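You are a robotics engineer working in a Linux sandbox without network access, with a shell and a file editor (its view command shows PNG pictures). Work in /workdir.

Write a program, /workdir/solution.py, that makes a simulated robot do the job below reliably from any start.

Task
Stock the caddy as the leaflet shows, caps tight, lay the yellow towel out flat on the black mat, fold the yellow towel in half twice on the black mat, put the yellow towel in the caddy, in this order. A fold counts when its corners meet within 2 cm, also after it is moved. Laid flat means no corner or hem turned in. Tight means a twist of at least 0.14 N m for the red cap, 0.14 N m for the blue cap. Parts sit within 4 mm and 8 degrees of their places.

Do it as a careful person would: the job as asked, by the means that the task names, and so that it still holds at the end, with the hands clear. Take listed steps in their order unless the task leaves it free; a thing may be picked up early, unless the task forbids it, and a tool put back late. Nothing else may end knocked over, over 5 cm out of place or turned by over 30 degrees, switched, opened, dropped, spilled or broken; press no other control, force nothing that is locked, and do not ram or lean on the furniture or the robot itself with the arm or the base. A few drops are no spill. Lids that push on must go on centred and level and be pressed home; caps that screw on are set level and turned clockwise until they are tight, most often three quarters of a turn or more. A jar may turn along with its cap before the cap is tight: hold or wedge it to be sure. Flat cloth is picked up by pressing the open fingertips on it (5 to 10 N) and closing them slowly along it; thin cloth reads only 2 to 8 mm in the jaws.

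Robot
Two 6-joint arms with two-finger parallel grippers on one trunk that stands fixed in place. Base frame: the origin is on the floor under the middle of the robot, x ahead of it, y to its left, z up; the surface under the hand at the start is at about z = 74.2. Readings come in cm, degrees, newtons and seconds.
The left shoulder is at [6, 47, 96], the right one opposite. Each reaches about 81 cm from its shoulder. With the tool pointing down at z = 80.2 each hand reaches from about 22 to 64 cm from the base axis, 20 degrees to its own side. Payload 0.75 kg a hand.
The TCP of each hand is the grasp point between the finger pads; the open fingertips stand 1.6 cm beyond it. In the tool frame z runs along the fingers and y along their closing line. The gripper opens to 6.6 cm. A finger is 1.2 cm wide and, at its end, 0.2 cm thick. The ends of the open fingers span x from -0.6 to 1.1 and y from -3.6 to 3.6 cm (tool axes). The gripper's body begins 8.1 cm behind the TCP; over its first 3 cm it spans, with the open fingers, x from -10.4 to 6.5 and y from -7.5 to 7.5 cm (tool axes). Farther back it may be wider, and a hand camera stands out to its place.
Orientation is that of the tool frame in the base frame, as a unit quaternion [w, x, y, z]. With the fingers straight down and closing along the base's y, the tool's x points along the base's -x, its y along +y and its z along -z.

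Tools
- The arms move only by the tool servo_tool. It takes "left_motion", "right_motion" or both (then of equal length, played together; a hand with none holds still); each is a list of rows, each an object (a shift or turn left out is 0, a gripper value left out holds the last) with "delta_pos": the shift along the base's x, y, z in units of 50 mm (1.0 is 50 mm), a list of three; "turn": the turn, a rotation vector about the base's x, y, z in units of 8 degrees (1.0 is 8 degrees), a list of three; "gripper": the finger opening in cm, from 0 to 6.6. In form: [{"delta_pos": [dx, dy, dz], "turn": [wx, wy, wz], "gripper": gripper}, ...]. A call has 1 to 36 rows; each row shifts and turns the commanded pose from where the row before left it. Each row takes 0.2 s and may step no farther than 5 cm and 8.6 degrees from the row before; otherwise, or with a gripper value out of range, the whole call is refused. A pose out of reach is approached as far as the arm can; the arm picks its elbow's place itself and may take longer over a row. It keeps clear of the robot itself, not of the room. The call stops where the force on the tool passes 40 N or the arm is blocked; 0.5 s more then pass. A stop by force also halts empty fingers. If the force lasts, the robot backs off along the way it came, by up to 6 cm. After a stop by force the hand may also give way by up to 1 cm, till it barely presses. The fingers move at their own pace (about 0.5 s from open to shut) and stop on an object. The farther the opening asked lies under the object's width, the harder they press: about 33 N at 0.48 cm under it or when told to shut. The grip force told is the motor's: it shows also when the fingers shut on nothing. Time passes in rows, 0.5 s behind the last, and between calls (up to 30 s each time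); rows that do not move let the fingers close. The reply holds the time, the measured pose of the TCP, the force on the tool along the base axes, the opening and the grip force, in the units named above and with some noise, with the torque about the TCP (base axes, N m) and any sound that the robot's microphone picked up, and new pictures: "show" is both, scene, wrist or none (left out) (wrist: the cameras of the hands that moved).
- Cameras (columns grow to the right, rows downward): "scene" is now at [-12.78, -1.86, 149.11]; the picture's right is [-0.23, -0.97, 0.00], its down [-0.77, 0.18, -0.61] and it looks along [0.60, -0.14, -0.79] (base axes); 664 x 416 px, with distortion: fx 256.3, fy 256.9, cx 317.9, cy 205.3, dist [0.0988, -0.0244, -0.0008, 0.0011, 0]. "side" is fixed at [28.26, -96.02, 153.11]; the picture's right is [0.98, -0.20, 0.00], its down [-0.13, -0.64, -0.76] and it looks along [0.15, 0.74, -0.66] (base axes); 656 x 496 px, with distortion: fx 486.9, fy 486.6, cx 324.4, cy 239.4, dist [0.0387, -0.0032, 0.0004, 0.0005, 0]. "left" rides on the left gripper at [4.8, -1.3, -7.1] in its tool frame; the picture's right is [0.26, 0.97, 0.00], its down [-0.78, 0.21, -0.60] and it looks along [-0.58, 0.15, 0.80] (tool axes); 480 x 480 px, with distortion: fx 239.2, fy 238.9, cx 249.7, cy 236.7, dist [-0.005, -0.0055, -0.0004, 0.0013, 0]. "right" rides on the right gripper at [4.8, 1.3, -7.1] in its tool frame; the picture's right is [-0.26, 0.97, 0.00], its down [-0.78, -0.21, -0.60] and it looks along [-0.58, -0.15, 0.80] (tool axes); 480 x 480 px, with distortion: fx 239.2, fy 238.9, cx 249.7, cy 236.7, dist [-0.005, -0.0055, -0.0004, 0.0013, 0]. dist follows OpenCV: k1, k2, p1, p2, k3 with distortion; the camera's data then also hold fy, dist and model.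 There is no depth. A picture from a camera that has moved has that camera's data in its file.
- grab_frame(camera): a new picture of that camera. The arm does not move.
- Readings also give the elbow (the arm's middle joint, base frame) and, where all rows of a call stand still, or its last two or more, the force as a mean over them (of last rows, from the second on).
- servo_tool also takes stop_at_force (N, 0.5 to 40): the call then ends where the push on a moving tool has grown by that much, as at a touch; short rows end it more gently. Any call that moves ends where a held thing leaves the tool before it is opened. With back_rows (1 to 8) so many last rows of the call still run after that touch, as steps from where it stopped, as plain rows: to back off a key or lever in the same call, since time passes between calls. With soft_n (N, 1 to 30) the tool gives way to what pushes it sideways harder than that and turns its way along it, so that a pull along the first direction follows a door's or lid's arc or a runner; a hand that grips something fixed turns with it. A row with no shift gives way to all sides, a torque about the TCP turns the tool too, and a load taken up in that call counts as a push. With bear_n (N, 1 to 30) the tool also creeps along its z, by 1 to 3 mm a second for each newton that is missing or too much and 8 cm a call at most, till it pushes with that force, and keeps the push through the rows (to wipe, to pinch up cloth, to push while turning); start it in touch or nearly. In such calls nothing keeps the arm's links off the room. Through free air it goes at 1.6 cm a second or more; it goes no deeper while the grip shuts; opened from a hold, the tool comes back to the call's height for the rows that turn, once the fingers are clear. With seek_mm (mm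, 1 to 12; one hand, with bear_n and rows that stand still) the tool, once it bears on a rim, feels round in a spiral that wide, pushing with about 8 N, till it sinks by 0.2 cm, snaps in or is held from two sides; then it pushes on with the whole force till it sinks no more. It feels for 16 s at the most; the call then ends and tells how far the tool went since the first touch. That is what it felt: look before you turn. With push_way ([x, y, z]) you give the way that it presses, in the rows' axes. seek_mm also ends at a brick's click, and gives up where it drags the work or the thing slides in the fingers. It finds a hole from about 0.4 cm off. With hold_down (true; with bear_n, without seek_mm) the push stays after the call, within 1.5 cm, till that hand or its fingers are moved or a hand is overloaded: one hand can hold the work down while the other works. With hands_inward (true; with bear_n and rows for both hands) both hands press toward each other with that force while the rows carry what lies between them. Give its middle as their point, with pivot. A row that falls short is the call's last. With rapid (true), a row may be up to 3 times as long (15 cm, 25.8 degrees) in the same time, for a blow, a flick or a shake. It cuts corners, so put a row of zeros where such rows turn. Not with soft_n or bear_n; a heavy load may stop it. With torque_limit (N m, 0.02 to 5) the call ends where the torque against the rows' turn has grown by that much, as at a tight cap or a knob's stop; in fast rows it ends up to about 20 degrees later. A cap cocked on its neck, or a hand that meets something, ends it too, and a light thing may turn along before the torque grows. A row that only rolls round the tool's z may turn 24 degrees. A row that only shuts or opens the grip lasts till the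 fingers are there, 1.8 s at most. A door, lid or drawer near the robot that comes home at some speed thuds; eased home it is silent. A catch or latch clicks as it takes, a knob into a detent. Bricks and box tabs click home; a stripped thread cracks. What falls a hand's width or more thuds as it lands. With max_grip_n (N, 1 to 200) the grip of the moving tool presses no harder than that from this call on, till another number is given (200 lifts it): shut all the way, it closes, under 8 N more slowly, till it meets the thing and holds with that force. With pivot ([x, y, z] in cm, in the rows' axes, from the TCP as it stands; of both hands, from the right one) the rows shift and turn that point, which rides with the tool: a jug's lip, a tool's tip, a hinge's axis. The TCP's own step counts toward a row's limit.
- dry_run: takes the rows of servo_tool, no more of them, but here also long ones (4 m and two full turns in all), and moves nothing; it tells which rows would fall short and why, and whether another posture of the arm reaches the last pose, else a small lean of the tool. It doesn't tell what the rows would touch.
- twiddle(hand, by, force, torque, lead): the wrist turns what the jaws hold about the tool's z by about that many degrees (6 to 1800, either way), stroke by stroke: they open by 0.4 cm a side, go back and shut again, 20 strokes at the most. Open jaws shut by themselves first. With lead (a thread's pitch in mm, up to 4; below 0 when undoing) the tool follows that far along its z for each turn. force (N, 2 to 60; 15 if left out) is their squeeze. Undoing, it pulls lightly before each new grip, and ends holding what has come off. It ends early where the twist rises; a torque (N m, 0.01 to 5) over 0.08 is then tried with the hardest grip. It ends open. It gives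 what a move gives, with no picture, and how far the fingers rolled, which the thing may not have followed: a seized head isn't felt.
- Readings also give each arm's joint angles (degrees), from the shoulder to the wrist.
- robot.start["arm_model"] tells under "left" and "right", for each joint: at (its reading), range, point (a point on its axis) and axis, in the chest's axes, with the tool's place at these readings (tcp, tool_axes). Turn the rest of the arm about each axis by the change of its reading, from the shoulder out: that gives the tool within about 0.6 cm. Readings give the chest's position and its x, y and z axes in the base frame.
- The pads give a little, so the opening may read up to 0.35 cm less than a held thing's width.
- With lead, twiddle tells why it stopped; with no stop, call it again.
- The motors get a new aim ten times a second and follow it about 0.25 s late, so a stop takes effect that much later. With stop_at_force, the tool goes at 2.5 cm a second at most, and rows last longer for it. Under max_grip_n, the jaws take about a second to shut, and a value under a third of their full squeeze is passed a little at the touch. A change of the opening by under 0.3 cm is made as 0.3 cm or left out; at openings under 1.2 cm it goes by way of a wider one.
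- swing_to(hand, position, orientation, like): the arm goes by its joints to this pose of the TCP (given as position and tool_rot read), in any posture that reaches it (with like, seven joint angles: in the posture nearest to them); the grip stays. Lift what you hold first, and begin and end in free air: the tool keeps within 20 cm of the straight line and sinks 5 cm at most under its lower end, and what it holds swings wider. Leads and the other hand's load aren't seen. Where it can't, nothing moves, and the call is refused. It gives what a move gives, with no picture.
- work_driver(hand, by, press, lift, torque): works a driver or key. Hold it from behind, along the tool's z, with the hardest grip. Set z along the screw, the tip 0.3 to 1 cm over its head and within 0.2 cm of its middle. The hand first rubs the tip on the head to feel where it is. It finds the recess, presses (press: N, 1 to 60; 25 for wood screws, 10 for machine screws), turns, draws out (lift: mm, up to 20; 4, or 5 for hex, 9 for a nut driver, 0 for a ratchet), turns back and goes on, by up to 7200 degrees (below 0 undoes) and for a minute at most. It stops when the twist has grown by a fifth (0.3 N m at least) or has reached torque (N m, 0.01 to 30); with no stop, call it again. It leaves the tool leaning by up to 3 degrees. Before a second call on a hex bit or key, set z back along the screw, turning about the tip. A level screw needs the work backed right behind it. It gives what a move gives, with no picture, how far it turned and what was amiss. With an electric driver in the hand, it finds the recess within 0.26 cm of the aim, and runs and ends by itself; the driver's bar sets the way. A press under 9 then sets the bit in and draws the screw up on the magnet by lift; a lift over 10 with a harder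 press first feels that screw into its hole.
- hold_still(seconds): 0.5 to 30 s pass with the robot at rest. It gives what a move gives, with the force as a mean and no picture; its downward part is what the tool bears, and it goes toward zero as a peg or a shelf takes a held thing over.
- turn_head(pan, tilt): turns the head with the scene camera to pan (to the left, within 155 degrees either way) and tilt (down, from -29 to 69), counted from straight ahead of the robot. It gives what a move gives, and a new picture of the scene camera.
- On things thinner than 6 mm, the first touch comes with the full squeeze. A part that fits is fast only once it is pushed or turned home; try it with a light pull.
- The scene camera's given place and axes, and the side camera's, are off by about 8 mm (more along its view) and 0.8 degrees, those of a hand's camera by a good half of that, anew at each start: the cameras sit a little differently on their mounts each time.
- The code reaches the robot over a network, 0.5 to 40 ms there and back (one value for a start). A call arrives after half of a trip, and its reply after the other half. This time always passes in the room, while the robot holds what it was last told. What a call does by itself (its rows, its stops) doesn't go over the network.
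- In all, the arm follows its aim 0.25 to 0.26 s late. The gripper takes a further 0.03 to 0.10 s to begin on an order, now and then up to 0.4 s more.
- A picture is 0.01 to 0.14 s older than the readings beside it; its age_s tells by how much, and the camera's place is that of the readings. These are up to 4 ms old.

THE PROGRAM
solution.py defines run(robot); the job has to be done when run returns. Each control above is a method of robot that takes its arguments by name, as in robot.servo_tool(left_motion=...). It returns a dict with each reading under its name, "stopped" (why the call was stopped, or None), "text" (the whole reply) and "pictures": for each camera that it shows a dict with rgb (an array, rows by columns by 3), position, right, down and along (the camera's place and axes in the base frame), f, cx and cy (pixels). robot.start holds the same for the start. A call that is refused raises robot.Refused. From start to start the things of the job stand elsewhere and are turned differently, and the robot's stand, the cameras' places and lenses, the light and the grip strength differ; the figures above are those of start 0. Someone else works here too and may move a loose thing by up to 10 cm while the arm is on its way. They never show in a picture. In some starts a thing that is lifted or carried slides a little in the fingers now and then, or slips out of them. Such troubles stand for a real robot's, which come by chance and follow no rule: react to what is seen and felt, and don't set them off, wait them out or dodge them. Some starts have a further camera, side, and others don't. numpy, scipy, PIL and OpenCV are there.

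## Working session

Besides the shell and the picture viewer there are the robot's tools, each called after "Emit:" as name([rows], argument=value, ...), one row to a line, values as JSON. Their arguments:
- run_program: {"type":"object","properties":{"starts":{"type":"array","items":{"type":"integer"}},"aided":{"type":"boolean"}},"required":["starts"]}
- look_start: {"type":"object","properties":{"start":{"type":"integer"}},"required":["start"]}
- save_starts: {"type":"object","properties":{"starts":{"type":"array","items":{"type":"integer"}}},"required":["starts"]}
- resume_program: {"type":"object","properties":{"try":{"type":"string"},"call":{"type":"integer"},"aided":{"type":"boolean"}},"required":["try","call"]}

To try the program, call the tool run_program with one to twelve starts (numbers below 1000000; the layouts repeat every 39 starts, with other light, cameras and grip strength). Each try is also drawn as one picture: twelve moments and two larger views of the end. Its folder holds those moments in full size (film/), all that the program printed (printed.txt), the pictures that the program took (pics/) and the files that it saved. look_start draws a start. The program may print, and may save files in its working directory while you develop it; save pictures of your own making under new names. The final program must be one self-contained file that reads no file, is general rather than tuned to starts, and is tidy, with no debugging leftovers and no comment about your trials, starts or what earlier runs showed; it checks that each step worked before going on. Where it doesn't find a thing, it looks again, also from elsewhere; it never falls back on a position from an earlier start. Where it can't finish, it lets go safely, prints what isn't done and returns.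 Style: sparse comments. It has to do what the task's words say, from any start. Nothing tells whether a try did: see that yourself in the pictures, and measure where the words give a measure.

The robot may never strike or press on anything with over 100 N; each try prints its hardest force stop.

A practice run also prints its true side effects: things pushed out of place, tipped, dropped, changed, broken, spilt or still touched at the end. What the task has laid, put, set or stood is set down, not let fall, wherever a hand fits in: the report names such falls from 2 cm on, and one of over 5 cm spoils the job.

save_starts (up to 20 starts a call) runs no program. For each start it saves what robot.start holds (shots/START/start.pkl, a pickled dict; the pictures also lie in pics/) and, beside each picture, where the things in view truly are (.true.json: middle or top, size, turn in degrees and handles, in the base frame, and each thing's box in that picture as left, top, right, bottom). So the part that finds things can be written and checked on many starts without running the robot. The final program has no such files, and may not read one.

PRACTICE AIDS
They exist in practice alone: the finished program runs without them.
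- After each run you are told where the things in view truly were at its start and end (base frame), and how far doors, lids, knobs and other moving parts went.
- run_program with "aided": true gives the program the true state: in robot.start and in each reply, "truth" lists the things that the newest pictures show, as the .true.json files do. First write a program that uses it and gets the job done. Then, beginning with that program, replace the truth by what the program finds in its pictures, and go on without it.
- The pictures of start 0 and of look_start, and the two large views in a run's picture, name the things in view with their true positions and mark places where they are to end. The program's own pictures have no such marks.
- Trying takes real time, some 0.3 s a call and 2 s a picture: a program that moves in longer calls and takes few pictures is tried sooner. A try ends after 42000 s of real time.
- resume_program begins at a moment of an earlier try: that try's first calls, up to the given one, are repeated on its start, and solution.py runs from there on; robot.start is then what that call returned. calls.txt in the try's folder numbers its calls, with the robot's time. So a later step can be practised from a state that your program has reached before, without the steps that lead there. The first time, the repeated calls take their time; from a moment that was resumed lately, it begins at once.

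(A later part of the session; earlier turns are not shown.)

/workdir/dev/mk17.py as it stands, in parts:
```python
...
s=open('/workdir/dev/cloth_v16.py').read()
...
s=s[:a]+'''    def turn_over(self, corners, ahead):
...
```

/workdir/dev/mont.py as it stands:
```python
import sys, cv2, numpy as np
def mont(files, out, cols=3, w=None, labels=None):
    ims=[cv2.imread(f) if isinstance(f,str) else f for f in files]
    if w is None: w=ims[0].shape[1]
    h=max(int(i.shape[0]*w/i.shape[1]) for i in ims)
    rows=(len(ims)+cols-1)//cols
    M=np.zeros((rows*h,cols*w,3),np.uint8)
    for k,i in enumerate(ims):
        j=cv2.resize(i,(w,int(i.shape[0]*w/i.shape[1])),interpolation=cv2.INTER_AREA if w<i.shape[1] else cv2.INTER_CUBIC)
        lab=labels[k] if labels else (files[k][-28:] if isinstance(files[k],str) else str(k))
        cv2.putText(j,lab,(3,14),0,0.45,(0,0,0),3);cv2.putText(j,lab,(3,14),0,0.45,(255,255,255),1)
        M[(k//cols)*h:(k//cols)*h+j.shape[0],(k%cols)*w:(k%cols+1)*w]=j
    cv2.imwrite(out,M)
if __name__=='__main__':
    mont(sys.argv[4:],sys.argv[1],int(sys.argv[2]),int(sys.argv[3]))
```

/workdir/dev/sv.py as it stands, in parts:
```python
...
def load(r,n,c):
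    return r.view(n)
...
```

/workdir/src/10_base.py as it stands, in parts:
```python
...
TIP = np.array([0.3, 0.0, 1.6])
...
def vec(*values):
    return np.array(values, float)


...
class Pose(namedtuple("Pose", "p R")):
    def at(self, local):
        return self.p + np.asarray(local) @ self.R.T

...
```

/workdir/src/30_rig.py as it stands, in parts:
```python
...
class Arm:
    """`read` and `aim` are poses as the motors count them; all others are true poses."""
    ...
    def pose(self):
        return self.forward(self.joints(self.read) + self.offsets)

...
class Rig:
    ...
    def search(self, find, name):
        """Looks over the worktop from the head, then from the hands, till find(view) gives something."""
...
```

```bash
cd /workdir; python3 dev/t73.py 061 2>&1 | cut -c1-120
```

```text
061_start1 strip (-0.6 -1.3) (-0.4 -0.4)
    @freed   31.7 L2-L1 (-0.8 -2.0) L3-L4 ( 0.0  1.2) L4-L1 (-31.6  1.0) z [0.3 0.7 1.8 0.3]
    @ironed  33.7 L2-L1 (-1.9 -2.9) L3-L4 (-1.8  1.2) L4-L1 (-31.8  0.9) z [0.3 0.7 0.3 0.3]
    @freed   3.7 L2-L1 (-2.5 -2.7) L3-L4 ( 3.0  0.5) L4-L1 (-3.5 -0.9) z [0.3 0.6 1.9 1. ]
    @ironed  3.5 L2-L1 (-2.2 -2.7) L3-L4 ( 2.4  0.7) L4-L1 (-1.9 -1.6) z [0.3 0.7 1.1 1. ]
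    @patted  3.5 L2-L1 (-2.2 -2.7) L3-L4 ( 2.6  0.9) L4-L1 (-2.1 -1.8) z [0.3 0.6 1.1 0.8]
    @survey  3.5 L2-L1 (-2.2 -2.7) L3-L4 ( 2.6  0.9) L4-L1 (-2.1 -1.8) z [0.3 0.6 1.1 0.8]
    @freed   28.3 L2-L1 (-13.9 -19.7) L3-L4 (-11.6 -25.8) L4-L1 (-1.3  4.6) z [0.3 2.2 1.5 0.3]
    @patted  28.2 L2-L1 (-14.0 -20.1) L3-L4 (-11.0 -26.0) L4-L1 (-1.3  4.6) z [0.3 1.4 1.5 0.3]
    @stowed  28.2 L2-L1 (-14.0 -20.1) L3-L4 (-11.0 -26.0) L4-L1 (-1.3  4.6) z [0.3 1.4 1.5 0.3]
061_start2 strip (-0.2 -0.1) ( 0.0  0.3)
    @freed   1.4 L2-L1 ( 0.2 -0.1) L3-L4 ( 1.3  0.4) L4-L1 (-0.9 -0.1) z [0.7 0.9 2.1 2.2]
    @ironed  2.1 L2-L1 ( 0.3 -0.1) L3-L4 ( 0.1  0.2) L4-L1 ( 2.0  0.0) z [0.4 0.5 0.5 1.1]
    @patted  2.1 L2-L1 ( 0.4 -0.1) L3-L4 ( 0.1  0.2) L4-L1 ( 2.0  0.0) z [0.4 0.5 0.4 0.8]
    @survey  1.8 L2-L1 ( 0.3 -0.1) L3-L4 ( 0.9  0.4) L4-L1 ( 0.9 -0.2) z [0.4 0.5 0.9 1. ]
    @freed   2.1 L2-L1 ( 1.0  0.2) L3-L4 (-0.6 -0.4) L4-L1 ( 2.1  0.4) z [0.6 0.5 0.7 2.1]
    @patted  1.5 L2-L1 ( 0.8  0.1) L3-L4 (-0.5 -0.2) L4-L1 ( 1.5 -0.3) z [0.5 0.5 0.7 1.1]
    @freed   1.9 L2-L1 (-1.0  0.7) L3-L4 (-0.6 -0.6) L4-L1 ( 0.7  1.6) z [0.8 2.3 1.2 1.3]
    @patted  2.3 L2-L1 (-0.6  1.1) L3-L4 (-1.1 -0.4) L4-L1 ( 1.5  1.7) z [0.6 1.1 0.6 0.9]
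    @freed   2.0 L2-L1 ( 0.2 -0.3) L3-L4 ( 1.4  1.3) L4-L1 ( 0.1 -2.0) z [1.1 2.6 1.  1.4]
    @patted  2.6 L2-L1 (-0.4  1.2) L3-L4 ( 1.8 -0.3) L4-L1 (-0.6 -0.5) z [0.9 0.5 0.8 2.7]
    @stowed  2.8 L2-L1 (-0.4  1.2) L3-L4 ( 2.4  0.2) L4-L1 (-1.1 -1.2) z [0.7 0.6 0.7 0.5]
061_start6 strip (-0.5  0.2) ( 0.2  0.2)
    @freed   4.5 L2-L1 (-0.8 -0.5) L3-L4 (-0.4  1.2) L4-L1 (-3.8  0.4) z [0.3 0.9 3.7 3.3]
    @ironed  2.4 L2-L1 (-0.6 -0.6) L3-L4 ( 0.6  0.2) L4-L1 ( 1.1 -0.2) z [0.3 0.4 0.6 1.3]
    @patted  2.3 L2-L1 (-0.7 -0.7) L3-L4 ( 0.7  0.2) L4-L1 ( 0.8 -0.4) z [0.3 0.4 0.7 1.5]
    @survey  2.3 L2-L1 (-0.7 -0.7) L3-L4 ( 0.7  0.2) L4-L1 ( 0.8 -0.4) z [0.3 0.4 0.7 1.5]
    @freed   1.5 L2-L1 (-0.3 -0.4) L3-L4 ( 0.4 -0.8) L4-L1 ( 0.8  0.3) z [0.3 0.4 2.1 3.2]
    @patted  1.9 L2-L1 (-0.4 -0.4) L3-L4 ( 0.1 -1.9) L4-L1 ( 0.7  0.4) z [0.3 0.4 0.9 2.4]
    @freed   2.5 L2-L1 (-0.8  0.1) L3-L4 ( 0.4 -0.6) L4-L1 (-2.4 -0.7) z [0.5 0.7 0.5 0.6]
    @patted  2.8 L2-L1 (-0.4 -0.2) L3-L4 ( 0.4 -0.7) L4-L1 (-2.4 -1.2) z [0.5 0.5 0.5 0.5]
    @stowed  2.8 L2-L1 (-0.4 -0.2) L3-L4 ( 0.4 -0.7) L4-L1 (-2.4 -1.2) z [0.5 0.5 0.5 0.5]
061_start9 strip (-1.1  1.5) ( 0.4  0.1)
    @freed   2.3 L2-L1 (-1.3  1.2) L3-L4 ( 0.9  0.0) L4-L1 (-2.3  0.3) z [0.3 0.4 2.6 2.5]
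    @ironed  1.8 L2-L1 (-1.3  1.2) L3-L4 ( 0.5  0.1) L4-L1 (-0.5 -0.1) z [0.3 0.4 1.5 1.8]
    @patted  1.8 L2-L1 (-1.3  1.2) L3-L4 ( 0.7  0.3) L4-L1 (-0.7 -0.3) z [0.3 0.4 1.5 1.7]
    @survey  1.8 L2-L1 (-1.3  1.2) L3-L4 ( 0.7  0.3) L4-L1 (-0.7 -0.3) z [0.3 0.4 1.5 1.7]
    @freed   22.0 L2-L1 (-8.5 -18.6) L3-L4 (-0.4  0.0) L4-L1 (-10.3 -19.2) z [5.  0.6 1.2 1.8]
    @patted  21.7 L2-L1 (-8.6 -18.5) L3-L4 (-0.1 -0.1) L4-L1 (-11.0 -18.5) z [4.9 0.7 0.5 0.7]
    @stowed  21.7 L2-L1 (-8.6 -18.5) L3-L4 (-0.1 -0.1) L4-L1 (-11.0 -18.5) z [4.9 0.7 0.5 0.7]
061_start11 strip ( 0.6  0.3) ( 1.3 -0.8)
    @freed   3.2 L2-L1 (-0.7 -0.8) L3-L4 ( 1.8 -0.1) L4-L1 (-3.2 -0.5) z [0.8 0.7 1.6 2.6]
    @ironed  1.5 L2-L1 (-0.5 -0.5) L3-L4 ( 0.7  0.5) L4-L1 (-1.2 -0.9) z [0.4 0.5 1.4 2.3]
    @patted  2.0 L2-L1 (-0.6 -0.7) L3-L4 ( 0.9  0.7) L4-L1 (-1.6 -1.2) z [0.4 0.5 1.3 2.2]
    @survey  2.0 L2-L1 (-0.6 -0.7) L3-L4 ( 0.9  0.7) L4-L1 (-1.6 -1.2) z [0.4 0.5 1.3 2.2]
    @freed   2.1 L2-L1 (-0.2 -0.4) L3-L4 (-0.1  1.1) L4-L1 (-1.0 -1.9) z [1.  1.  2.5 3.3]
    @patted  1.9 L2-L1 (-0.2 -0.1) L3-L4 ( 1.0  1.5) L4-L1 (-1.1 -1.6) z [0.6 0.6 1.5 2.2]
    @freed   2.0 L2-L1 ( 0.0 -0.6) L3-L4 ( 2.0  0.3) L4-L1 (-1.1 -1.4) z [1.  1.9 3.  2.8]
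    @patted  3.0 L2-L1 ( 0.1 -1.3) L3-L4 ( 1.3  0.6) L4-L1 (-0.7 -2.9) z [0.5 0.5 0.7 1.4]
    @stowed  3.0 L2-L1 ( 0.1 -1.3) L3-L4 ( 1.3  0.6) L4-L1 (-0.7 -2.9) z [0.5 0.5 0.7 1.4]
061_start13 strip (-0.1 -1.9) ( 0.0 -0.2)
    @freed   31.1 L2-L1 (-0.3 -2.2) L3-L4 (-0.6 -0.8) L4-L1 (-30.5  1.2) z [0.3 0.3 0.3 0.3]
    @ironed  32.2 L2-L1 (-0.3 -2.2) L3-L4 (-0.7 -1.4) L4-L1 (-31.5  1.2) z [0.3 0.3 0.3 0.3]
    @freed   30.0 L2-L1 (-0.3 -2.2) L3-L4 (-0.6 -1.3) L4-L1 (-29.4  0.9) z [0.3 0.3 0.3 0.3]
    @ironed  29.8 L2-L1 (-0.3 -2.2) L3-L4 (-0.6 -1.4) L4-L1 (-29.2  0.9) z [0.3 0.3 0.3 0.3]
    @freed   26.2 L2-L1 (-0.3 -2.2) L3-L4 (-0.1 -1.8) L4-L1 (-26.1  0.7) z [0.3 0.3 0.3 0.3]
    @ironed  26.4 L2-L1 (-0.3 -2.2) L3-L4 (-0.4 -2.1) L4-L1 (-26.0  0.6) z [0.3 0.3 0.3 0.3]
061_start18 strip ( 0.7  0.5) ( 0.9 -0.3)
    @freed   22.5 L2-L1 (-4.0 -4.0) L3-L4 (14.4 -12.9) L4-L1 (-20.3  9.8) z [1.3 0.3 1.  0.3]
    @ironed  22.5 L2-L1 (-4.0 -4.0) L3-L4 (14.3 -13.9) L4-L1 (-20.3  9.8) z [1.3 0.3 0.3 0.3]
    @patted  22.5 L2-L1 (-4.0 -4.0) L3-L4 (14.2 -14.1) L4-L1 (-20.3  9.8) z [1.3 0.3 0.4 0.3]
    @survey  22.5 L2-L1 (-4.0 -4.0) L3-L4 (14.2 -14.1) L4-L1 (-20.3  9.8) z [1.3 0.3 0.4 0.3]
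061_start19 strip (-0.7 -2.0) (-0.7 -0.6)
    @freed   32.2 L2-L1 (-1.8 -3.2) L3-L4 ( 0.1 -0.3) L4-L1 (-32.2 -0.6) z [0.3 0.4 0.3 0.3]
    @ironed  33.8 L2-L1 (-1.8 -3.2) L3-L4 (-1.5  0.1) L4-L1 (-32.3 -0.7) z [0.3 0.4 0.6 0.3]
    @freed   34.3 L2-L1 (-3.5 -5.4) L3-L4 (-2.2 -0.7) L4-L1 (-32.1 -0.8) z [0.3 0.5 0.6 0.3]
    @ironed  33.7 L2-L1 (-3.5 -5.4) L3-L4 (-1.6 -0.8) L4-L1 (-32.1 -0.8) z [0.3 0.5 0.3 0.3]
    @freed   32.2 L2-L1 (-3.5 -5.4) L3-L4 ( 1.5 -1.2) L4-L1 (-32.2 -0.8) z [0.3 0.5 0.4 0.3]
    @ironed  32.2 L2-L1 (-3.5 -5.4) L3-L4 ( 0.6 -0.7) L4-L1 (-32.2 -0.8) z [0.3 0.5 0.6 0.3]
061_start23 strip ( 0.3  0.6) ( 0.5 -0.6)
    @freed   4.7 L2-L1 (-0.7 -0.4) L3-L4 ( 0.3  0.0) L4-L1 (-4.5  1.2) z [0.3 0.4 1.9 2.1]
    @ironed  2.1 L2-L1 (-0.7 -0.5) L3-L4 (-0.5  0.8) L4-L1 ( 1.4 -0.7) z [0.3 0.4 1.  1.3]
    @patted  2.0 L2-L1 (-0.8 -0.5) L3-L4 (-0.2  0.9) L4-L1 ( 1.2 -0.8) z [0.3 0.4 1.  1.1]
    @survey  1.7 L2-L1 (-1.2 -0.4) L3-L4 ( 0.1  0.9) L4-L1 ( 0.3 -0.8) z [0.3 0.4 1.2 1.2]
    @freed   1.9 L2-L1 ( 0.0  0.1) L3-L4 ( 0.4  0.3) L4-L1 (-1.2 -1.4) z [1.1 1.3 1.4 2. ]
    @patted  3.2 L2-L1 (-0.2 -0.6) L3-L4 ( 1.0  0.0) L4-L1 (-1.5 -2.8) z [0.6 0.7 1.  0.8]
    @stowed  3.2 L2-L1 (-0.2 -0.6) L3-L4 ( 1.0  0.0) L4-L1 (-1.5 -2.8) z [0.6 0.7 1.  0.8]
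061_start25 strip ( 0.1  0.8) ( 0.2  0.7)
    @freed   2.0 L2-L1 (-0.6 -0.4) L3-L4 ( 1.3  0.7) L4-L1 (-2.0  0.3) z [0.3 1.  2.1 1.6]
    @ironed  2.1 L2-L1 (-0.4 -0.4) L3-L4 ( 0.5  0.5) L4-L1 ( 0.7  0.4) z [0.3 0.9 1.5 1. ]
    @patted  1.9 L2-L1 (-0.4 -0.4) L3-L4 ( 0.6  0.6) L4-L1 ( 0.5  0.2) z [0.3 0.8 1.5 0.9]
    @survey  1.9 L2-L1 (-0.4 -0.4) L3-L4 ( 0.6  0.6) L4-L1 ( 0.5  0.2) z [0.3 0.8 1.5 0.9]
    @freed   1.5 L2-L1 ( 0.3  0.1) L3-L4 ( 0.8 -1.0) L4-L1 (-0.2 -0.4) z [0.5 2.5 1.9 2.3]
    @patted  2.3 L2-L1 (-0.3 -0.7) L3-L4 ( 0.6 -0.6) L4-L1 ( 0.2 -1.6) z [0.5 0.7 0.5 0.5]
    @stowed  2.3 L2-L1 (-0.3 -0.7) L3-L4 ( 0.6 -0.6) L4-L1 ( 0.2 -1.6) z [0.5 0.7 0.5 0.5]
061_start32 strip (-0.5  1.3) ( 1.7 -1.4)
    @freed   2.3 L2-L1 (-1.9 -0.2) L3-L4 ( 1.3  1.6) L4-L1 (-2.3 -0.3) z [0.8 1.4 3.9 1.7]
    @ironed  2.9 L2-L1 (-1.7 -0.5) L3-L4 ( 2.6  1.2) L4-L1 (-1.9 -0.8) z [0.4 0.8 1.8 0.9]
    @patted  2.6 L2-L1 (-1.7 -0.5) L3-L4 ( 2.4  1.0) L4-L1 (-1.9 -0.8) z [0.6 0.7 2.  0.8]
    @survey  3.6 L2-L1 (-1.6 -0.4) L3-L4 ( 2.5  1.0) L4-L1 (-0.8  0.1) z [0.7 0.8 1.6 0.8]
    @freed   1.1 L2-L1 ( 0.0  1.1) L3-L4 ( 0.2 -0.5) L4-L1 ( 0.5  0.7) z [0.8 1.4 2.9 1.6]
    @patted  1.8 L2-L1 (-0.3  1.1) L3-L4 ( 1.7 -0.5) L4-L1 (-0.9  1.0) z [0.5 0.7 2.1 0.7]
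    @stowed  1.8 L2-L1 (-0.3  1.1) L3-L4 ( 1.7 -0.5) L4-L1 (-0.9  1.0) z [0.5 0.7 2.1 0.7]
061_start34 strip (-0.1 -0.1) (-0.2 -0.1)
    @freed   2.1 L2-L1 (-0.7 -0.6) L3-L4 ( 1.7  0.2) L4-L1 (-2.1 -0.1) z [0.7 0.8 0.8 1.6]
    @ironed  1.6 L2-L1 (-0.8 -0.6) L3-L4 ( 1.6  0.1) L4-L1 (-1.4 -0.3) z [0.5 0.6 0.7 1.2]
    @patted  1.7 L2-L1 (-0.7 -0.5) L3-L4 ( 1.7  0.3) L4-L1 (-1.3 -0.4) z [0.6 0.6 0.6 1.2]
    @survey  1.7 L2-L1 (-0.7 -0.5) L3-L4 ( 1.7  0.3) L4-L1 (-1.3 -0.4) z [0.6 0.6 0.6 1.2]
    @freed   2.0 L2-L1 (-0.7 -0.8) L3-L4 ( 0.4 -1.2) L4-L1 (-1.0 -0.7) z [0.5 0.5 0.8 1.2]
    @patted  2.4 L2-L1 (-0.9 -0.8) L3-L4 ( 1.3 -1.8) L4-L1 (-1.9 -0.5) z [0.5 0.5 0.5 0.8]
    @stowed  2.4 L2-L1 (-0.9 -0.8) L3-L4 ( 1.3 -1.8) L4-L1 (-1.9 -0.5) z [0.5 0.5 0.5 0.8]
```

```bash
cd /workdir; python3 dev/t80.py 061 | cut -c1-140; for s in 1 2 6 9 11 13 18 19 23 25 32 34; do echo -n "$s: "; grep -E "@peeled|errors|LATE|FAIL|RESYNC" runs/061_start$s/notes.txt | cut -c1-44 | sed 's/\[.*//' | tr '\n' ';'; echo; done
```

```text
061_start1
   mark-L1 ( 0.6 -0.5) L2-L1 (-2.5 -2.6)
   top-L4 (-0.0  0.3) z 1.0 outline-L1 ( 0.9 -1.9) L2 (-2.2 -2.7) L3 ( 0.5 -0.9) L4 (-1.9 -1.6) seen 2.8 true 3.5 
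   top-L4 ( 0.0  0.3) z 0.8 outline-L1 ( 0.8 -2.0) L2 (-2.2 -2.7) L3 ( 0.5 -0.9) L4 (-2.1 -1.8) seen 2.9 true 3.5 
   top-L4 (-10.0 -25.0) z 0.3 outline-L1 (-13.5 -20.0) L2 (-14.0 -20.1) L3 (-12.3 -21.4) L4 (-1.3  4.6) seen 2.2 true 28.3 
061_start2
   mark-L1 ( 1.0  0.2) L2-L1 ( 0.1  0.0)
   top-L4 (-0.2  0.4) z 1.1 outline-L1 ( 1.8  0.1) L2 ( 0.3 -0.1) L3 ( 2.1  0.2) L4 ( 2.0  0.0) seen 0.3 true 2.1 
   top-L4 (-0.2  0.2) z 0.8 outline-L1 ( 1.9  0.1) L2 ( 0.4 -0.1) L3 ( 2.1  0.2) L4 ( 2.0  0.0) seen 0.2 true 2.1 
   top-L4 (-0.2  0.3) z 1.0 outline-L1 ( 1.5  0.1) L2 ( 0.3 -0.1) L3 ( 1.8  0.2) L4 ( 0.9 -0.2) seen 0.8 true 1.9 
   top-L4 ( 0.1  0.2) z 0.5 outline-L1 (-0.9 -1.1) L2 (-0.4  1.2) L3 ( 1.3 -1.0) L4 (-1.1 -1.2) seen 0.1 true 2.8 bay
061_start6
   mark-L1 ( 0.2  0.6) L2-L1 (-0.8 -0.5)
   top-L4 (-0.7  0.9) z 1.3 outline-L1 ( 1.6  0.1) L2 (-0.6 -0.6) L3 ( 1.7  0.0) L4 ( 1.1 -0.2) seen 1.3 true 2.4 
   top-L4 (-0.8  0.9) z 1.5 outline-L1 ( 1.4  0.1) L2 (-0.7 -0.7) L3 ( 1.5 -0.2) L4 ( 0.8 -0.4) seen 1.4 true 2.3 
   top-L4 (-0.0 -0.1) z 0.5 outline-L1 (-2.5 -2.1) L2 (-0.4 -0.2) L3 (-2.0 -1.9) L4 (-2.4 -1.2) seen 0.8 true 2.8 bay
061_start9
   mark-L1 ( 0.3  0.1) L2-L1 (-1.3  1.2)
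   top-L4 (-0.7  0.1) z 1.8 outline-L1 (-0.0 -0.0) L2 (-1.3  1.2) L3 ( 0.0  0.0) L4 (-0.5 -0.1) seen 1.1 true 2.1 
   top-L4 (-0.8  0.1) z 1.7 outline-L1 (-0.1 -0.2) L2 (-1.3  1.2) L3 ( 0.0  0.0) L4 (-0.7 -0.3) seen 1.4 true 2.1 
   top-L4 (-0.4 -0.1) z 0.7 outline-L1 (-10.9 -19.0) L2 (-8.6 -18.5) L3 (-11.1 -18.6) L4 (-11.0 -18.5) seen 0.6 true 22.1 bay
061_start11
   mark-L1 ( 0.1 -0.6) L2-L1 (-0.8 -0.9)
   top-L4 (-0.1  0.8) z 2.3 outline-L1 ( 0.8 -0.9) L2 (-0.5 -0.5) L3 (-0.5 -0.4) L4 (-1.2 -0.9) seen 2.2 true 2.4 
   top-L4 (-0.1  0.8) z 2.2 outline-L1 ( 0.6 -1.0) L2 (-0.6 -0.7) L3 (-0.7 -0.5) L4 (-1.6 -1.2) seen 2.4 true 2.7 
   top-L4 (-0.1  0.1) z 1.4 outline-L1 (-0.6 -2.7) L2 ( 0.1 -1.3) L3 ( 0.6 -2.3) L4 (-0.7 -2.9) seen 0.2 true 3.1 bay
061_start13
061_start18
   mark-L1 (-3.7 -3.2) L2-L1 (-4.0 -4.0)
   top-L4 (14.2 -13.9) z 0.3 outline-L1 (-3.6 -4.1) L2 (-4.0 -4.0) L3 (-6.0 -4.1) L4 (-20.3  9.8) seen 2.6 true 22.6 
   top-L4 (14.1 -14.0) z 0.3 outline-L1 (-3.6 -4.4) L2 (-4.0 -4.0) L3 (-6.1 -4.3) L4 (-20.3  9.8) seen 2.6 true 22.6 
061_start19
061_start23
   mark-L1 ( 0.3  0.1) L2-L1 (-0.7 -0.4)
   top-L4 (-0.4  0.6) z 1.3 outline-L1 ( 1.9 -0.8) L2 (-0.7 -0.5) L3 ( 0.9  0.1) L4 ( 1.4 -0.7) seen 1.1 true 2.3 
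   top-L4 (-0.5  0.5) z 1.1 outline-L1 ( 2.0 -0.8) L2 (-0.8 -0.5) L3 ( 1.0  0.1) L4 ( 1.2 -0.8) seen 1.3 true 2.1 
   top-L4 (-0.4  0.5) z 1.2 outline-L1 ( 1.5 -0.8) L2 (-1.2 -0.4) L3 ( 0.4  0.1) L4 ( 0.3 -0.8) seen 1.7 true 1.9 
   top-L4 ( 0.1  0.2) z 0.8 outline-L1 (-1.1 -2.6) L2 (-0.2 -0.6) L3 (-0.5 -2.8) L4 (-1.5 -2.8) seen 0.3 true 3.2 bay
061_start25
   mark-L1 ( 0.8  0.2) L2-L1 (-0.7 -0.4)
   top-L4 ( 0.1 -0.0) z 1.0 outline-L1 ( 1.6 -0.5) L2 (-0.4 -0.4) L3 ( 1.2  0.9) L4 ( 0.7  0.4) seen 1.2 true 2.1 
   top-L4 (-0.0 -0.1) z 0.9 outline-L1 ( 1.5 -0.5) L2 (-0.4 -0.4) L3 ( 1.1  0.8) L4 ( 0.5  0.2) seen 1.3 true 2.0 
   top-L4 ( 0.4 -0.1) z 0.5 outline-L1 ( 0.3 -1.8) L2 (-0.3 -0.7) L3 ( 0.8 -2.2) L4 ( 0.2 -1.6) seen 0.3 true 2.3 bay
061_start32
   mark-L1 ( 1.0  0.2) L2-L1 (-2.0  0.1)
   top-L4 ( 0.3  0.5) z 0.9 outline-L1 ( 1.6 -0.6) L2 (-1.7 -0.5) L3 ( 0.7  0.4) L4 (-1.9 -0.8) seen 3.2 true 3.0 
   top-L4 ( 0.3  0.5) z 0.8 outline-L1 ( 1.3 -0.7) L2 (-1.7 -0.5) L3 ( 0.5  0.2) L4 (-1.9 -0.8) seen 2.9 true 2.9 
   top-L4 ( 0.4  0.5) z 0.8 outline-L1 ( 2.5 -0.2) L2 (-1.6 -0.4) L3 ( 1.7  1.1) L4 (-0.8  0.1) seen 3.0 true 3.7 
   top-L4 ( 1.1  0.4) z 0.7 outline-L1 ( 0.2  0.4) L2 (-0.3  1.1) L3 ( 0.8  0.5) L4 (-0.9  1.0) seen 1.0 true 2.3 bay
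061_start34
   mark-L1 ( 0.6  0.6) L2-L1 (-0.7 -0.6)
   top-L4 (-0.2  0.7) z 1.2 outline-L1 ( 0.2  0.1) L2 (-0.8 -0.6) L3 ( 0.2 -0.2) L4 (-1.4 -0.3) seen 1.9 true 1.7 
   top-L4 (-0.3  0.8) z 1.2 outline-L1 ( 0.4  0.1) L2 (-0.7 -0.5) L3 ( 0.4 -0.1) L4 (-1.3 -0.4) seen 1.9 true 1.8 
   top-L4 ( 1.8 -1.4) z 0.8 outline-L1 (-1.1 -1.6) L2 (-0.9 -0.8) L3 (-0.6 -2.3) L4 (-1.9 -0.5) seen 1.1 true 2.4 bay
1: 527 @peeled 0.88 ;556 @peeled 0.00 ;613 errors 2.19 2.87 1.44;629 @peeled 0.03 ;
2: 544 @peeled 0.00 ;614 errors 0.86 0.78 0.58;630 @peeled 0.45 ;662 @peeled 0.73 ;692 @peeled 0.00 ;
6: 515 @peeled 0.00 ;573 errors 0.83 1.44 1.22;589 @peeled 0.43 ;620 @peeled 0.00 ;
9: 488 LATE;592 @peeled 0.00 ;649 errors 0.94 1.39 0.53;665 @peeled 0.00 ;
11: 313 RESYNC right ;491 LATE;504 RESYNC left stopped in row 5 (left hand);504 RESYNC right stopped in row 5 (left hand;613 @peeled 0.00 ;670 errors 0.64 2.43 0.91;686 @peeled 0.27 ;719 @peeled 0.00 ;
13: 387 RESYNC left stopped in row 4 (left hand);521 LATE;572 LATE;698 @peeled 0.61 ;727 @peeled 0.45 ;756 @peeled 0.28 ;772 FAIL the lowest corner doesn't come into;
18: 393 RESYNC left stopped in row 4 (right hand;393 RESYNC right stopped in row 4 (right han;558 @peeled 0.00 ;615 errors 1.99 2.59 1.10;617 FAIL the fold is not even;
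19: 527 @peeled 0.88 ;552 RESYNC right stopped in row 6 (right han;557 @peeled 0.35 ;587 @peeled 0.70 ;603 FAIL the lowest corner doesn't come into;
23: 524 @peeled 0.00 ;592 errors 0.88 1.67 1.44;608 @peeled 0.00 ;
25: 505 @peeled 0.00 ;562 errors 0.78 1.25 1.06;578 @peeled 0.00 ;
32: 442 RESYNC left stopped in row 4 (right hand;442 RESYNC right stopped in row 4 (right han;479 LATE;602 @peeled 0.00 ;671 errors 0.30 3.02 1.68;687 @peeled 0.00 ;
34: 505 @peeled 0.00 ;562 errors 1.15 1.93 0.53;578 @peeled 0.00 ;
```

```bash
cd /workdir; cat > dev/t81.py <<'E'
exec(open('/workdir/dev/lib.py').read())
import re,json,glob,itertools
def own(l):
    m=re.search(r'own (\[\[.*\]\])',l); return np.array(json.loads(m.group(1))) if m else None
f=lambda v:'('+' '.join('%4.1f'%x for x in v)+')'
for d in sorted(glob.glob(f'runs/{sys.argv[1]}_start*'),key=lambda s:int(s.split('start')[1])):
    if len(sys.argv)>2 and d.split('start')[1] not in sys.argv[2:]: continue
    L=open(d+'/notes.txt').read().split('\n'); ends=[i for i,l in enumerate(L) if ' ends ' in l]
    er=[i for i,l in enumerate(L) if ' errors ' in l]
    if not er: continue
    LG=pickle.load(open(d+'/log.pkl','rb'))
    cal=[l for l in L if ' cal ' in l][0]; x=np.array(cal.split('[')[1].split(']')[0].split(),float)
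    arm=Arm('right',-1); arm.offsets=x[15:21]
    e=ends[0]; nx=[i for i in range(e,len(L)) if '@survey' in L[i]][0]
    c=own(L[nx]); o=np.argsort(c[:,0]); near,far=o[:2],o[2:]
    ov=own(L[max(i for i in range(e) if '@over' in L[i])]); key=lambda k:ov[k,2]
    near=sorted(near,key=key); far=sorted(far,key=key); order=[far[0],far[1],near[1],near[0]]
    print(d[5:])
    for l in L[er[0]:]:
        w=l.split()
        if len(w)<2: continue
        if w[1] in('find','grip','squeeze','pressed'): print('      ',l[:130])
        if w[1] in('@shut','@peeled','@hang','@down','@freed','@patted'):
            n=int(w[0])
            while 'right_tool_rot' not in LG[n]['reply']: n-=1
            r=LG[n]['reply']; q=r['right_tool_rot']
            arm.read=Pose(vec(*r['right_position']),Rotation.from_quat([*q[1:],q[0]]).as_matrix()); tip=arm.pose.at(TIP)
            c=own(l)[order]
            if w[1] in('@shut','@peeled','@hang','@down'):
                X=arm.pose.R[:,0]; Y=arm.pose.R[:,1]
                print('  %-8s w %.2f F %2d'%(w[1],r['right_grip_width'],r['right_finger_force']),*(f([(p-tip)@X,(p-tip)@Y,(p-tip)[2]]) for p in c),f(tip))
            else: print('  %-8s            '%w[1],*(f(p-vec(0,0,74)) for p in c))
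E
python3 dev/t81.py 061 23 25 34 32 9 11 6 2 | cut -c1-140
```

```text
061_start2
       619 find stack [51.50 -22.25 74.40] [-0.50 0.50 0.00] 6.12 97.19 [-2.24 1.44 0.00]
       624 pressed [-0.18 -0.08 -0.37] [49.45 -20.73 74.57]
       626 squeeze 8.00 21.00
  @shut    w 0.33 F 21 ( 1.2  1.4 -0.0) ( 1.5  0.7 -0.1) ( 2.4 -0.5 -0.0) ( 1.7 -0.4  2.1) (49.8 -20.6 74.6)
       628 grip [-2.05 1.52 0.00] 0.33 20.90
  @peeled  w 0.33 F 20 ( 6.1  1.1 -4.0) ( 6.1  0.5 -3.5) ( 2.5 -0.5 -0.7) ( 1.8 -0.4  2.1) (45.5 -17.7 78.9)
  @down    w 0.33 F 20 ( 1.5  0.8 -0.3) ( 2.0 -0.1 -0.4) ( 2.5 -0.5 -0.2) ( 1.8 -0.5  2.2) (49.1 -20.8 74.9)
  @freed               (49.7 -22.4  0.6) (50.7 -22.2  0.5) (51.2 -22.4  0.7) (51.8 -22.0  2.1)
       641 pressed [-0.20 -0.10 0.14] [49.41 -20.84 74.66]
  @patted              (49.7 -22.4  0.5) (50.5 -22.3  0.5) (50.7 -22.9  0.7) (51.2 -22.7  1.1)
       646 find stack [51.30 -22.65 74.40] [-0.20 -0.40 0.00] 3.35 86.90 [-2.15 1.95 0.00]
       651 pressed [-0.10 0.02 -0.28] [49.26 -20.71 74.48]
       658 squeeze 21.20 21.30
  @shut    w 0.50 F 21 ( 3.7  0.8  0.7) ( 2.4  0.8  1.7) ( 3.4  0.1  1.1) ( 3.4 -0.9  0.8) (47.7 -19.0 74.5)
       660 grip [-3.10 3.09 0.00] 0.47 20.90
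  @peeled  w 0.47 F 21 ( 9.0  1.2 -3.9) ( 2.4  0.7  1.8) ( 3.4 -0.3  1.1) ( 3.4 -0.9  0.7) (43.1 -16.1 78.8)
  @down    w 0.47 F 21 ( 4.0  0.8  0.1) ( 2.4  0.7  1.8) ( 3.4 -0.2  1.1) ( 3.3 -0.8  0.7) (47.2 -19.1 74.8)
  @freed               (49.7 -22.4  0.8) (48.7 -21.7  2.3) (49.8 -21.4  1.2) (50.4 -20.8  1.3)
       673 pressed [-0.13 -0.26 -0.03] [47.30 -18.94 74.82]
  @patted              (49.7 -22.4  0.6) (49.1 -21.3  1.1) (50.1 -21.1  0.6) (51.2 -20.7  0.9)
       678 find stack [49.80 -22.45 74.40] [-1.50 0.20 0.00] -13.76 124.60 [-1.53 1.73 0.00]
       683 pressed [-0.11 0.07 -0.18] [48.38 -20.79 74.38]
       688 squeeze 21.30 21.50
  @shut    w 0.53 F 21 ( 2.4  1.4  0.3) ( 2.8  0.0  2.3) ( 2.9 -0.2  1.1) ( 4.0 -0.9  1.8) (45.7 -17.7 74.4)
       690 grip [-3.09 3.54 0.00] 0.47 19.90
  @peeled  w 0.47 F 20 ( 1.9  1.0 -0.6) ( 2.8  0.0  2.2) ( 2.8  0.2  1.0) ( 4.1 -0.7  1.7) (41.1 -14.8 78.8)
  @hang    w 0.45 F 19 ( 1.4  1.6 -0.4) ( 2.7  0.4  2.3) ( 2.7  0.2  1.0) ( 4.3 -0.5  2.1) (44.4 -48.1 96.0)
  @down    w 0.45 F 19 ( 1.6  1.5  0.1) ( 2.8  0.3  2.4) ( 2.8 -0.1  1.0) ( 4.4 -0.5  2.2) (31.7 -61.2 75.2)
  @freed               (29.0 -62.9  1.1) (29.2 -63.2  2.6) (30.5 -63.6  1.0) (29.1 -64.9  1.4)
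       708 pressed [-0.14 -0.02 -0.43] [31.81 -60.98 75.23]
  @patted              (29.1 -63.1  0.9) (28.7 -61.9  0.5) (30.3 -63.9  0.8) (28.5 -63.6  2.7)
       713 find tip [27.80 -64.17 74.40] [-2.10 -1.40 0.00] -7.28 100.47 [1.98 1.98 0.00]
       713 find square [28.20 -64.17 74.40] [-1.70 -1.40 0.00] -1.34 113.00 [1.98 1.98 0.00]
061_start6
       578 find stack [52.30 -21.85 74.40] [-0.20 0.90 0.00] 3.63 106.36 [-1.76 1.50 0.00]
       583 pressed [0.01 -0.09 -0.45] [50.54 -20.26 74.65]
       585 squeeze 4.70 4.40
  @shut    w 0.47 F  4 ( 1.7  1.1 -0.4) ( 1.9  0.5 -0.3) ( 2.7 -0.1  1.5) ( 1.3 -0.2  2.8) (50.8 -20.3 74.7)
       587 grip [-1.76 1.59 0.00] 0.25 21.90
  @peeled  w 0.25 F 22 ( 6.7  1.2 -4.4) ( 6.7  1.3 -4.3) ( 2.7 -0.3  1.6) ( 1.4 -0.1  2.8) (46.8 -17.3 78.7)
  @down    w 0.25 F 21 ( 1.9  0.6 -0.6) ( 1.9  0.8 -0.5) ( 2.7 -0.2  1.5) ( 1.3 -0.1  2.7) (50.3 -20.5 74.9)
  @freed               (51.2 -22.4  0.3) (50.9 -22.8  0.4) (52.4 -22.9  2.1) (52.0 -22.1  3.2)
       600 pressed [0.06 -0.04 -0.03] [50.18 -20.55 74.83]
  @patted              (51.2 -22.4  0.3) (50.8 -22.8  0.4) (52.0 -23.9  0.9) (51.9 -22.0  2.4)
       605 find stack [51.70 -23.25 74.40] [-0.60 -1.40 0.00] -14.32 86.72 [-0.71 2.79 0.00]
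       610 pressed [0.04 -0.03 -0.37] [50.95 -20.42 74.57]
       616 squeeze 13.40 13.30
  @shut    w 0.75 F 13 ( 2.2  0.4 -0.3) ( 2.1  0.1  0.2) ( 3.9  0.4  1.4) ( 3.4  1.4  0.8) (49.1 -18.0 74.5)
       618 grip [-1.59 3.83 0.00] 0.65 12.00
  @peeled  w 0.65 F 11 ( 2.1  0.0 -0.6) ( 2.2  0.1  0.2) ( 4.0  0.3  1.3) ( 3.3  1.6  0.7) (44.6 -15.2 78.6)
  @hang    w 0.62 F 10 ( 1.5 -0.6 -0.6) ( 1.7 -0.5  0.1) ( 3.4 -0.3  0.9) ( 2.8  0.8  0.7) (44.2 -38.0 95.8)
  @down    w 0.62 F 11 ( 1.5 -0.3 -0.6) ( 1.6 -0.2  0.2) ( 3.5  0.0  0.9) ( 2.6  1.1  0.8) (31.4 -50.6 75.1)
  @freed               (30.8 -51.8  0.5) (30.0 -51.7  0.7) (28.8 -53.1  0.5) (28.4 -52.5  0.6)
       636 pressed [-0.12 0.01 -0.25] [31.60 -50.65 75.05]
  @patted              (30.6 -51.5  0.5) (30.2 -51.7  0.5) (28.6 -53.4  0.5) (28.2 -52.7  0.5)
       641 find tip [28.42 -53.12 74.40] [-1.30 -0.70 0.00] -1.35 113.56 [1.97 1.99 0.00]
       641 find square [28.13 -53.64 74.40] [-1.58 -1.22 0.00] -0.43 83.63 [1.97 1.99 0.00]
061_start9
       654 find stack [50.40 -22.80 74.40] [-1.10 0.70 0.00] 2.96 95.42 [-1.74 1.79 0.00]
       659 pressed [0.08 -0.02 -0.29] [48.59 -20.99 74.49]
       661 squeeze 15.40 15.90
  @shut    w 0.53 F 15 ( 2.2 -0.6  0.5) ( 1.8 -0.9  0.9) ( 2.6 -0.3  2.3) ( 1.6 -0.4  2.7) (48.7 -21.0 74.5)
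       663 grip [-1.81 1.81 0.00] 0.49 14.80
  @peeled  w 0.46 F 14 ( 2.3  0.4  0.2) ( 1.9 -0.8  0.8) ( 2.6 -0.3  2.2) ( 1.7 -0.4  2.6) (44.4 -17.7 78.8)
  @hang    w 0.45 F 14 (-2.7  6.0 -21.9) ( 1.3 -0.3  1.0) ( 1.9  0.4  2.2) ( 1.1  0.2  2.7) (43.9 -53.2 96.0)
  @down    w 0.46 F 13 (-18.9  5.8  3.9) ( 1.3 -0.4  0.9) ( 1.9  0.3  2.2) ( 1.0  0.0  2.7) (31.1 -66.1 75.1)
  @freed               (39.6 -48.3  5.0) (31.1 -66.9  0.6) (28.9 -67.5  1.2) (29.3 -67.5  1.8)
       681 pressed [0.01 0.08 0.11] [31.11 -66.23 74.69]
  @patted              (39.6 -48.4  4.9) (31.0 -66.9  0.7) (28.5 -67.0  0.5) (28.6 -66.9  0.7)
       686 find tip [28.14 -67.21 74.40] [-1.20 0.70 0.00] -8.02 88.59 [1.99 1.97 0.00]
       686 find square [28.67 -67.39 74.40] [-0.67 0.52 0.00] 1.15 101.31 [1.99 1.97 0.00]
061_start11
       675 find stack [49.55 -21.05 74.40] [-0.20 1.20 0.00] -1.93 137.98 [-0.65 1.02 0.00]
       680 pressed [-0.21 -0.24 -0.16] [49.13 -19.77 74.36]
       682 squeeze 23.00 23.00
  @shut    w 0.48 F 23 ( 1.0 -0.7 -0.2) ( 1.4 -0.5 -0.0) ( 1.0 -0.1  0.9) ( 1.8  0.1  1.8) (49.3 -20.0 74.4)
       684 grip [-0.42 1.28 0.00] 0.46 23.20
  @peeled  w 0.46 F 22 ( 5.9 -1.4 -3.9) ( 1.3 -0.5 -0.2) ( 1.0 -0.1  0.8) ( 1.8  0.1  1.7) (45.1 -16.8 79.0)
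  @down    w 0.46 F 22 ( 1.0 -1.0 -0.2) ( 1.3 -0.4 -0.1) ( 1.0 -0.2  0.8) ( 1.8  0.0  1.7) (48.9 -20.1 75.0)
  @freed               (50.3 -20.1  1.0) (50.1 -20.5  1.0) (49.2 -20.9  2.5) (49.3 -22.0  3.3)
       698 pressed [-0.14 -0.11 0.22] [48.98 -20.14 74.58]
  @patted              (50.4 -20.3  0.6) (50.2 -20.4  0.6) (50.3 -20.4  1.5) (49.3 -21.9  2.2)
       703 find stack [48.85 -21.85 74.40] [-0.70 -0.80 0.00] -21.16 106.83 [-0.29 2.21 0.00]
       708 pressed [-0.11 -0.07 -0.03] [48.68 -19.56 74.22]
       715 squeeze 8.10 7.90
  @shut    w 0.68 F  7 ( 2.2 -0.7  1.0) ( 2.3 -0.2  1.1) ( 1.8  0.1  2.0) ( 3.5 -0.0  2.4) (47.6 -17.2 74.3)
       717 grip [-0.87 3.42 0.00] 0.66 7.50
  @peeled  w 0.64 F  6 ( 2.2 -0.7  1.1) ( 2.3 -0.2  1.1) ( 1.8  0.1  2.0) ( 3.5 -0.2  2.5) (43.0 -14.0 78.1)
  @hang    w 0.64 F  7 ( 1.9 -0.1  1.1) ( 1.8  0.2  1.2) ( 1.4  0.5  1.9) ( 3.0  0.4  2.4) (44.2 -38.1 95.6)
  @down    w 0.64 F  7 ( 1.9 -0.0  1.1) ( 1.8  0.2  1.2) ( 1.4  0.4  2.0) ( 3.1  0.3  2.4) (31.5 -51.1 75.1)
  @freed               (29.1 -51.5  1.0) (29.1 -52.1  1.9) (30.0 -52.6  3.0) (28.0 -52.9  2.8)
       735 pressed [-0.04 0.01 0.16] [31.52 -51.01 74.64]
  @patted              (28.9 -50.8  0.5) (29.0 -52.1  0.5) (29.5 -53.1  0.7) (28.2 -53.7  1.4)
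       740 find tip [28.11 -53.76 74.40] [-1.60 -1.00 0.00] 0.63 87.18 [1.98 1.98 0.00]
       740 find square [28.31 -53.46 74.40] [-1.40 -0.70 0.00] -0.51 103.09 [1.98 1.98 0.00]
061_start23
       597 find stack [50.25 -22.85 74.40] [-1.50 -0.10 0.00] -14.90 122.54 [-0.20 2.02 0.00]
       602 pressed [-0.16 -0.23 -0.29] [50.22 -20.59 74.49]
       604 squeeze 6.20 6.70
  @shut    w 0.64 F  6 ( 0.7 -0.1 -0.3) ( 0.3 -0.1 -0.3) ( 1.9  0.2  0.7) ( 1.5 -0.5  2.1) (50.4 -20.7 74.5)
       606 grip [-0.03 2.26 0.00] 0.38 22.90
  @peeled  w 0.38 F 23 ( 0.7 -0.2 -0.3) ( 0.3 -0.0 -0.3) ( 2.1  0.3  0.5) ( 1.7 -0.5  2.3) (46.4 -17.1 79.0)
  @hang    w 0.38 F 22 ( 0.3 -0.2 -0.2) (-0.1 -0.2 -0.3) ( 1.8  0.3  0.5) ( 1.1 -0.6  2.5) (44.1 -38.0 96.1)
  @down    w 0.38 F 22 ( 0.3 -0.2 -0.1) (-0.1 -0.2 -0.2) ( 1.8  0.3  0.6) ( 1.1 -0.4  2.5) (31.5 -50.9 75.1)
  @freed               (31.6 -50.9  1.1) (31.6 -50.8  1.3) (30.8 -52.0  1.4) (30.4 -52.3  2.0)
       624 pressed [0.01 0.04 0.10] [31.48 -50.90 74.70]
  @patted              (31.3 -49.6  0.6) (31.1 -50.2  0.7) (30.8 -52.4  1.0) (29.8 -52.4  0.8)
       629 find tip [29.71 -52.22 74.40] [0.00 0.40 0.00] -5.68 85.87 [1.98 1.98 0.00]
       629 find square [30.21 -52.22 74.40] [0.50 0.40 0.00] 0.58 102.62 [1.98 1.98 0.00]
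061_start25
       567 find stack [50.45 -22.55 74.40] [-1.30 0.20 0.00] -1.19 128.90 [-1.17 1.37 0.00]
       572 pressed [-0.05 -0.20 -0.20] [49.33 -20.96 74.40]
       574 squeeze 33.20 21.00
  @shut    w 0.43 F 21 ( 0.7 -0.0  0.9) (-0.5  0.1  1.8) ( 0.8 -0.2  0.8) ( 0.8 -0.1  2.3) (49.2 -21.5 74.4)
       576 grip [-1.12 1.59 0.00] 0.43 20.40
  @peeled  w 0.43 F 20 ( 0.7 -0.0  0.8) (-0.5 -0.0  1.8) ( 0.9 -0.3  0.8) ( 0.8 -0.2  2.3) (44.9 -18.2 79.5)
  @hang    w 0.40 F 19 ( 1.2  0.4  0.8) (-0.2  0.6  1.7) ( 1.3  0.2  1.0) ( 1.1  0.2  2.5) (44.7 -38.2 96.6)
  @down    w 0.40 F 19 ( 1.1  0.3  0.8) (-0.2  0.4  1.8) ( 1.4  0.1  1.0) ( 1.1  0.2  2.5) (31.8 -51.2 75.1)
  @freed               (30.6 -51.7  0.5) (30.9 -51.6  2.5) (31.2 -53.1  1.9) (30.4 -52.1  2.3)
       594 pressed [-0.10 -0.02 -0.01] [31.93 -51.18 74.81]
  @patted              (30.7 -51.5  0.5) (30.4 -52.2  0.7) (31.5 -53.7  0.5) (30.9 -53.1  0.5)
       599 find tip [31.16 -53.26 74.40] [1.10 -0.30 0.00] 0.32 107.58 [1.99 1.97 0.00]
       599 find square [31.04 -53.34 74.40] [0.98 -0.39 0.00] -0.05 101.31 [1.99 1.97 0.00]
061_start32
       676 find stack [52.40 -17.75 74.40] [-1.10 0.50 0.00] 20.03 118.71 [-2.45 0.29 0.00]
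       681 pressed [-0.08 -0.06 -0.15] [50.02 -17.40 74.35]
       683 squeeze 4.30 18.70
  @shut    w 0.40 F 18 ( 1.2  0.5 -0.1) ( 0.7  0.7  0.6) ( 0.1  0.4  2.8) ( 0.5  0.8  1.1) (50.3 -17.5 74.4)
       685 grip [-2.38 0.35 0.00] 0.38 18.70
  @peeled  w 0.38 F 18 ( 1.4  0.4  0.0) ( 0.6  0.6  0.6) (-0.0  0.3  2.7) ( 0.3  0.6  1.1) (46.0 -14.2 78.8)
  @hang    w 0.35 F 17 ( 2.5  0.2  0.1) ( 1.7  0.5  0.6) ( 1.0  0.2  2.8) ( 1.2  0.5  1.1) (45.2 -37.6 96.5)
  @down    w 0.35 F 17 ( 2.4  0.1 -0.1) ( 1.7  0.4  0.6) ( 1.0  0.2  2.7) ( 1.2  0.5  1.0) (32.7 -50.8 75.1)
  @freed               (30.6 -52.3  0.8) (30.6 -51.2  1.4) (31.3 -52.1  2.9) (31.1 -51.6  1.6)
       703 pressed [-0.03 0.00 -0.06] [32.49 -50.73 74.86]
  @patted              (30.6 -52.3  0.5) (30.3 -51.2  0.7) (31.4 -51.8  2.1) (29.7 -51.3  0.7)
       708 find tip [31.40 -51.99 74.40] [0.70 0.50 0.00] 9.80 107.11 [1.98 1.98 0.00]
       708 find square [30.80 -51.90 74.40] [0.10 0.60 0.00] -0.33 93.64 [1.98 1.98 0.00]
061_start34
       567 find stack [50.70 -22.00 74.40] [0.20 0.50 0.00] 4.90 101.50 [-1.92 1.62 0.00]
       572 pressed [-0.06 0.07 -0.06] [48.85 -20.45 74.26]
       574 squeeze 29.10 28.80
  @shut    w 0.42 F 28 ( 1.2  0.1  0.2) ( 1.6  0.2  1.0) ( 2.3  0.4  1.7) ( 1.5  0.5  1.6) (48.7 -20.6 74.3)
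       576 grip [-1.85 1.55 0.00] 0.42 29.00
  @peeled  w 0.42 F 28 ( 1.2  0.1  0.3) ( 1.5  0.2  1.0) ( 2.2  0.5  1.8) ( 1.5  0.6  1.7) (44.5 -17.8 79.4)
  @hang    w 0.42 F 29 ( 1.3 -0.2  0.1) ( 1.5 -0.1  1.0) ( 1.9  0.0  1.4) ( 1.5  0.1  1.7) (44.6 -37.8 96.4)
  @down    w 0.42 F 28 ( 1.2 -0.1  0.0) ( 1.5 -0.0  0.9) ( 1.9  0.2  1.3) ( 1.5  0.3  1.6) (31.8 -50.6 75.1)
  @freed               (31.1 -51.2  0.5) (30.4 -52.0  0.5) (30.5 -53.1  0.8) (30.1 -51.9  1.2)
       594 pressed [0.30 -0.01 -0.02] [31.55 -50.63 74.82]
  @patted              (31.0 -51.2  0.5) (30.1 -52.0  0.5) (30.4 -53.5  0.5) (29.1 -51.7  0.8)
       599 find tip [30.91 -53.22 74.40] [0.80 -0.80 0.00] 20.26 102.71 [1.97 1.99 0.00]
       599 find square [29.92 -52.78 74.40] [-0.19 -0.36 0.00] 0.07 94.29 [1.97 1.99 0.00]
```

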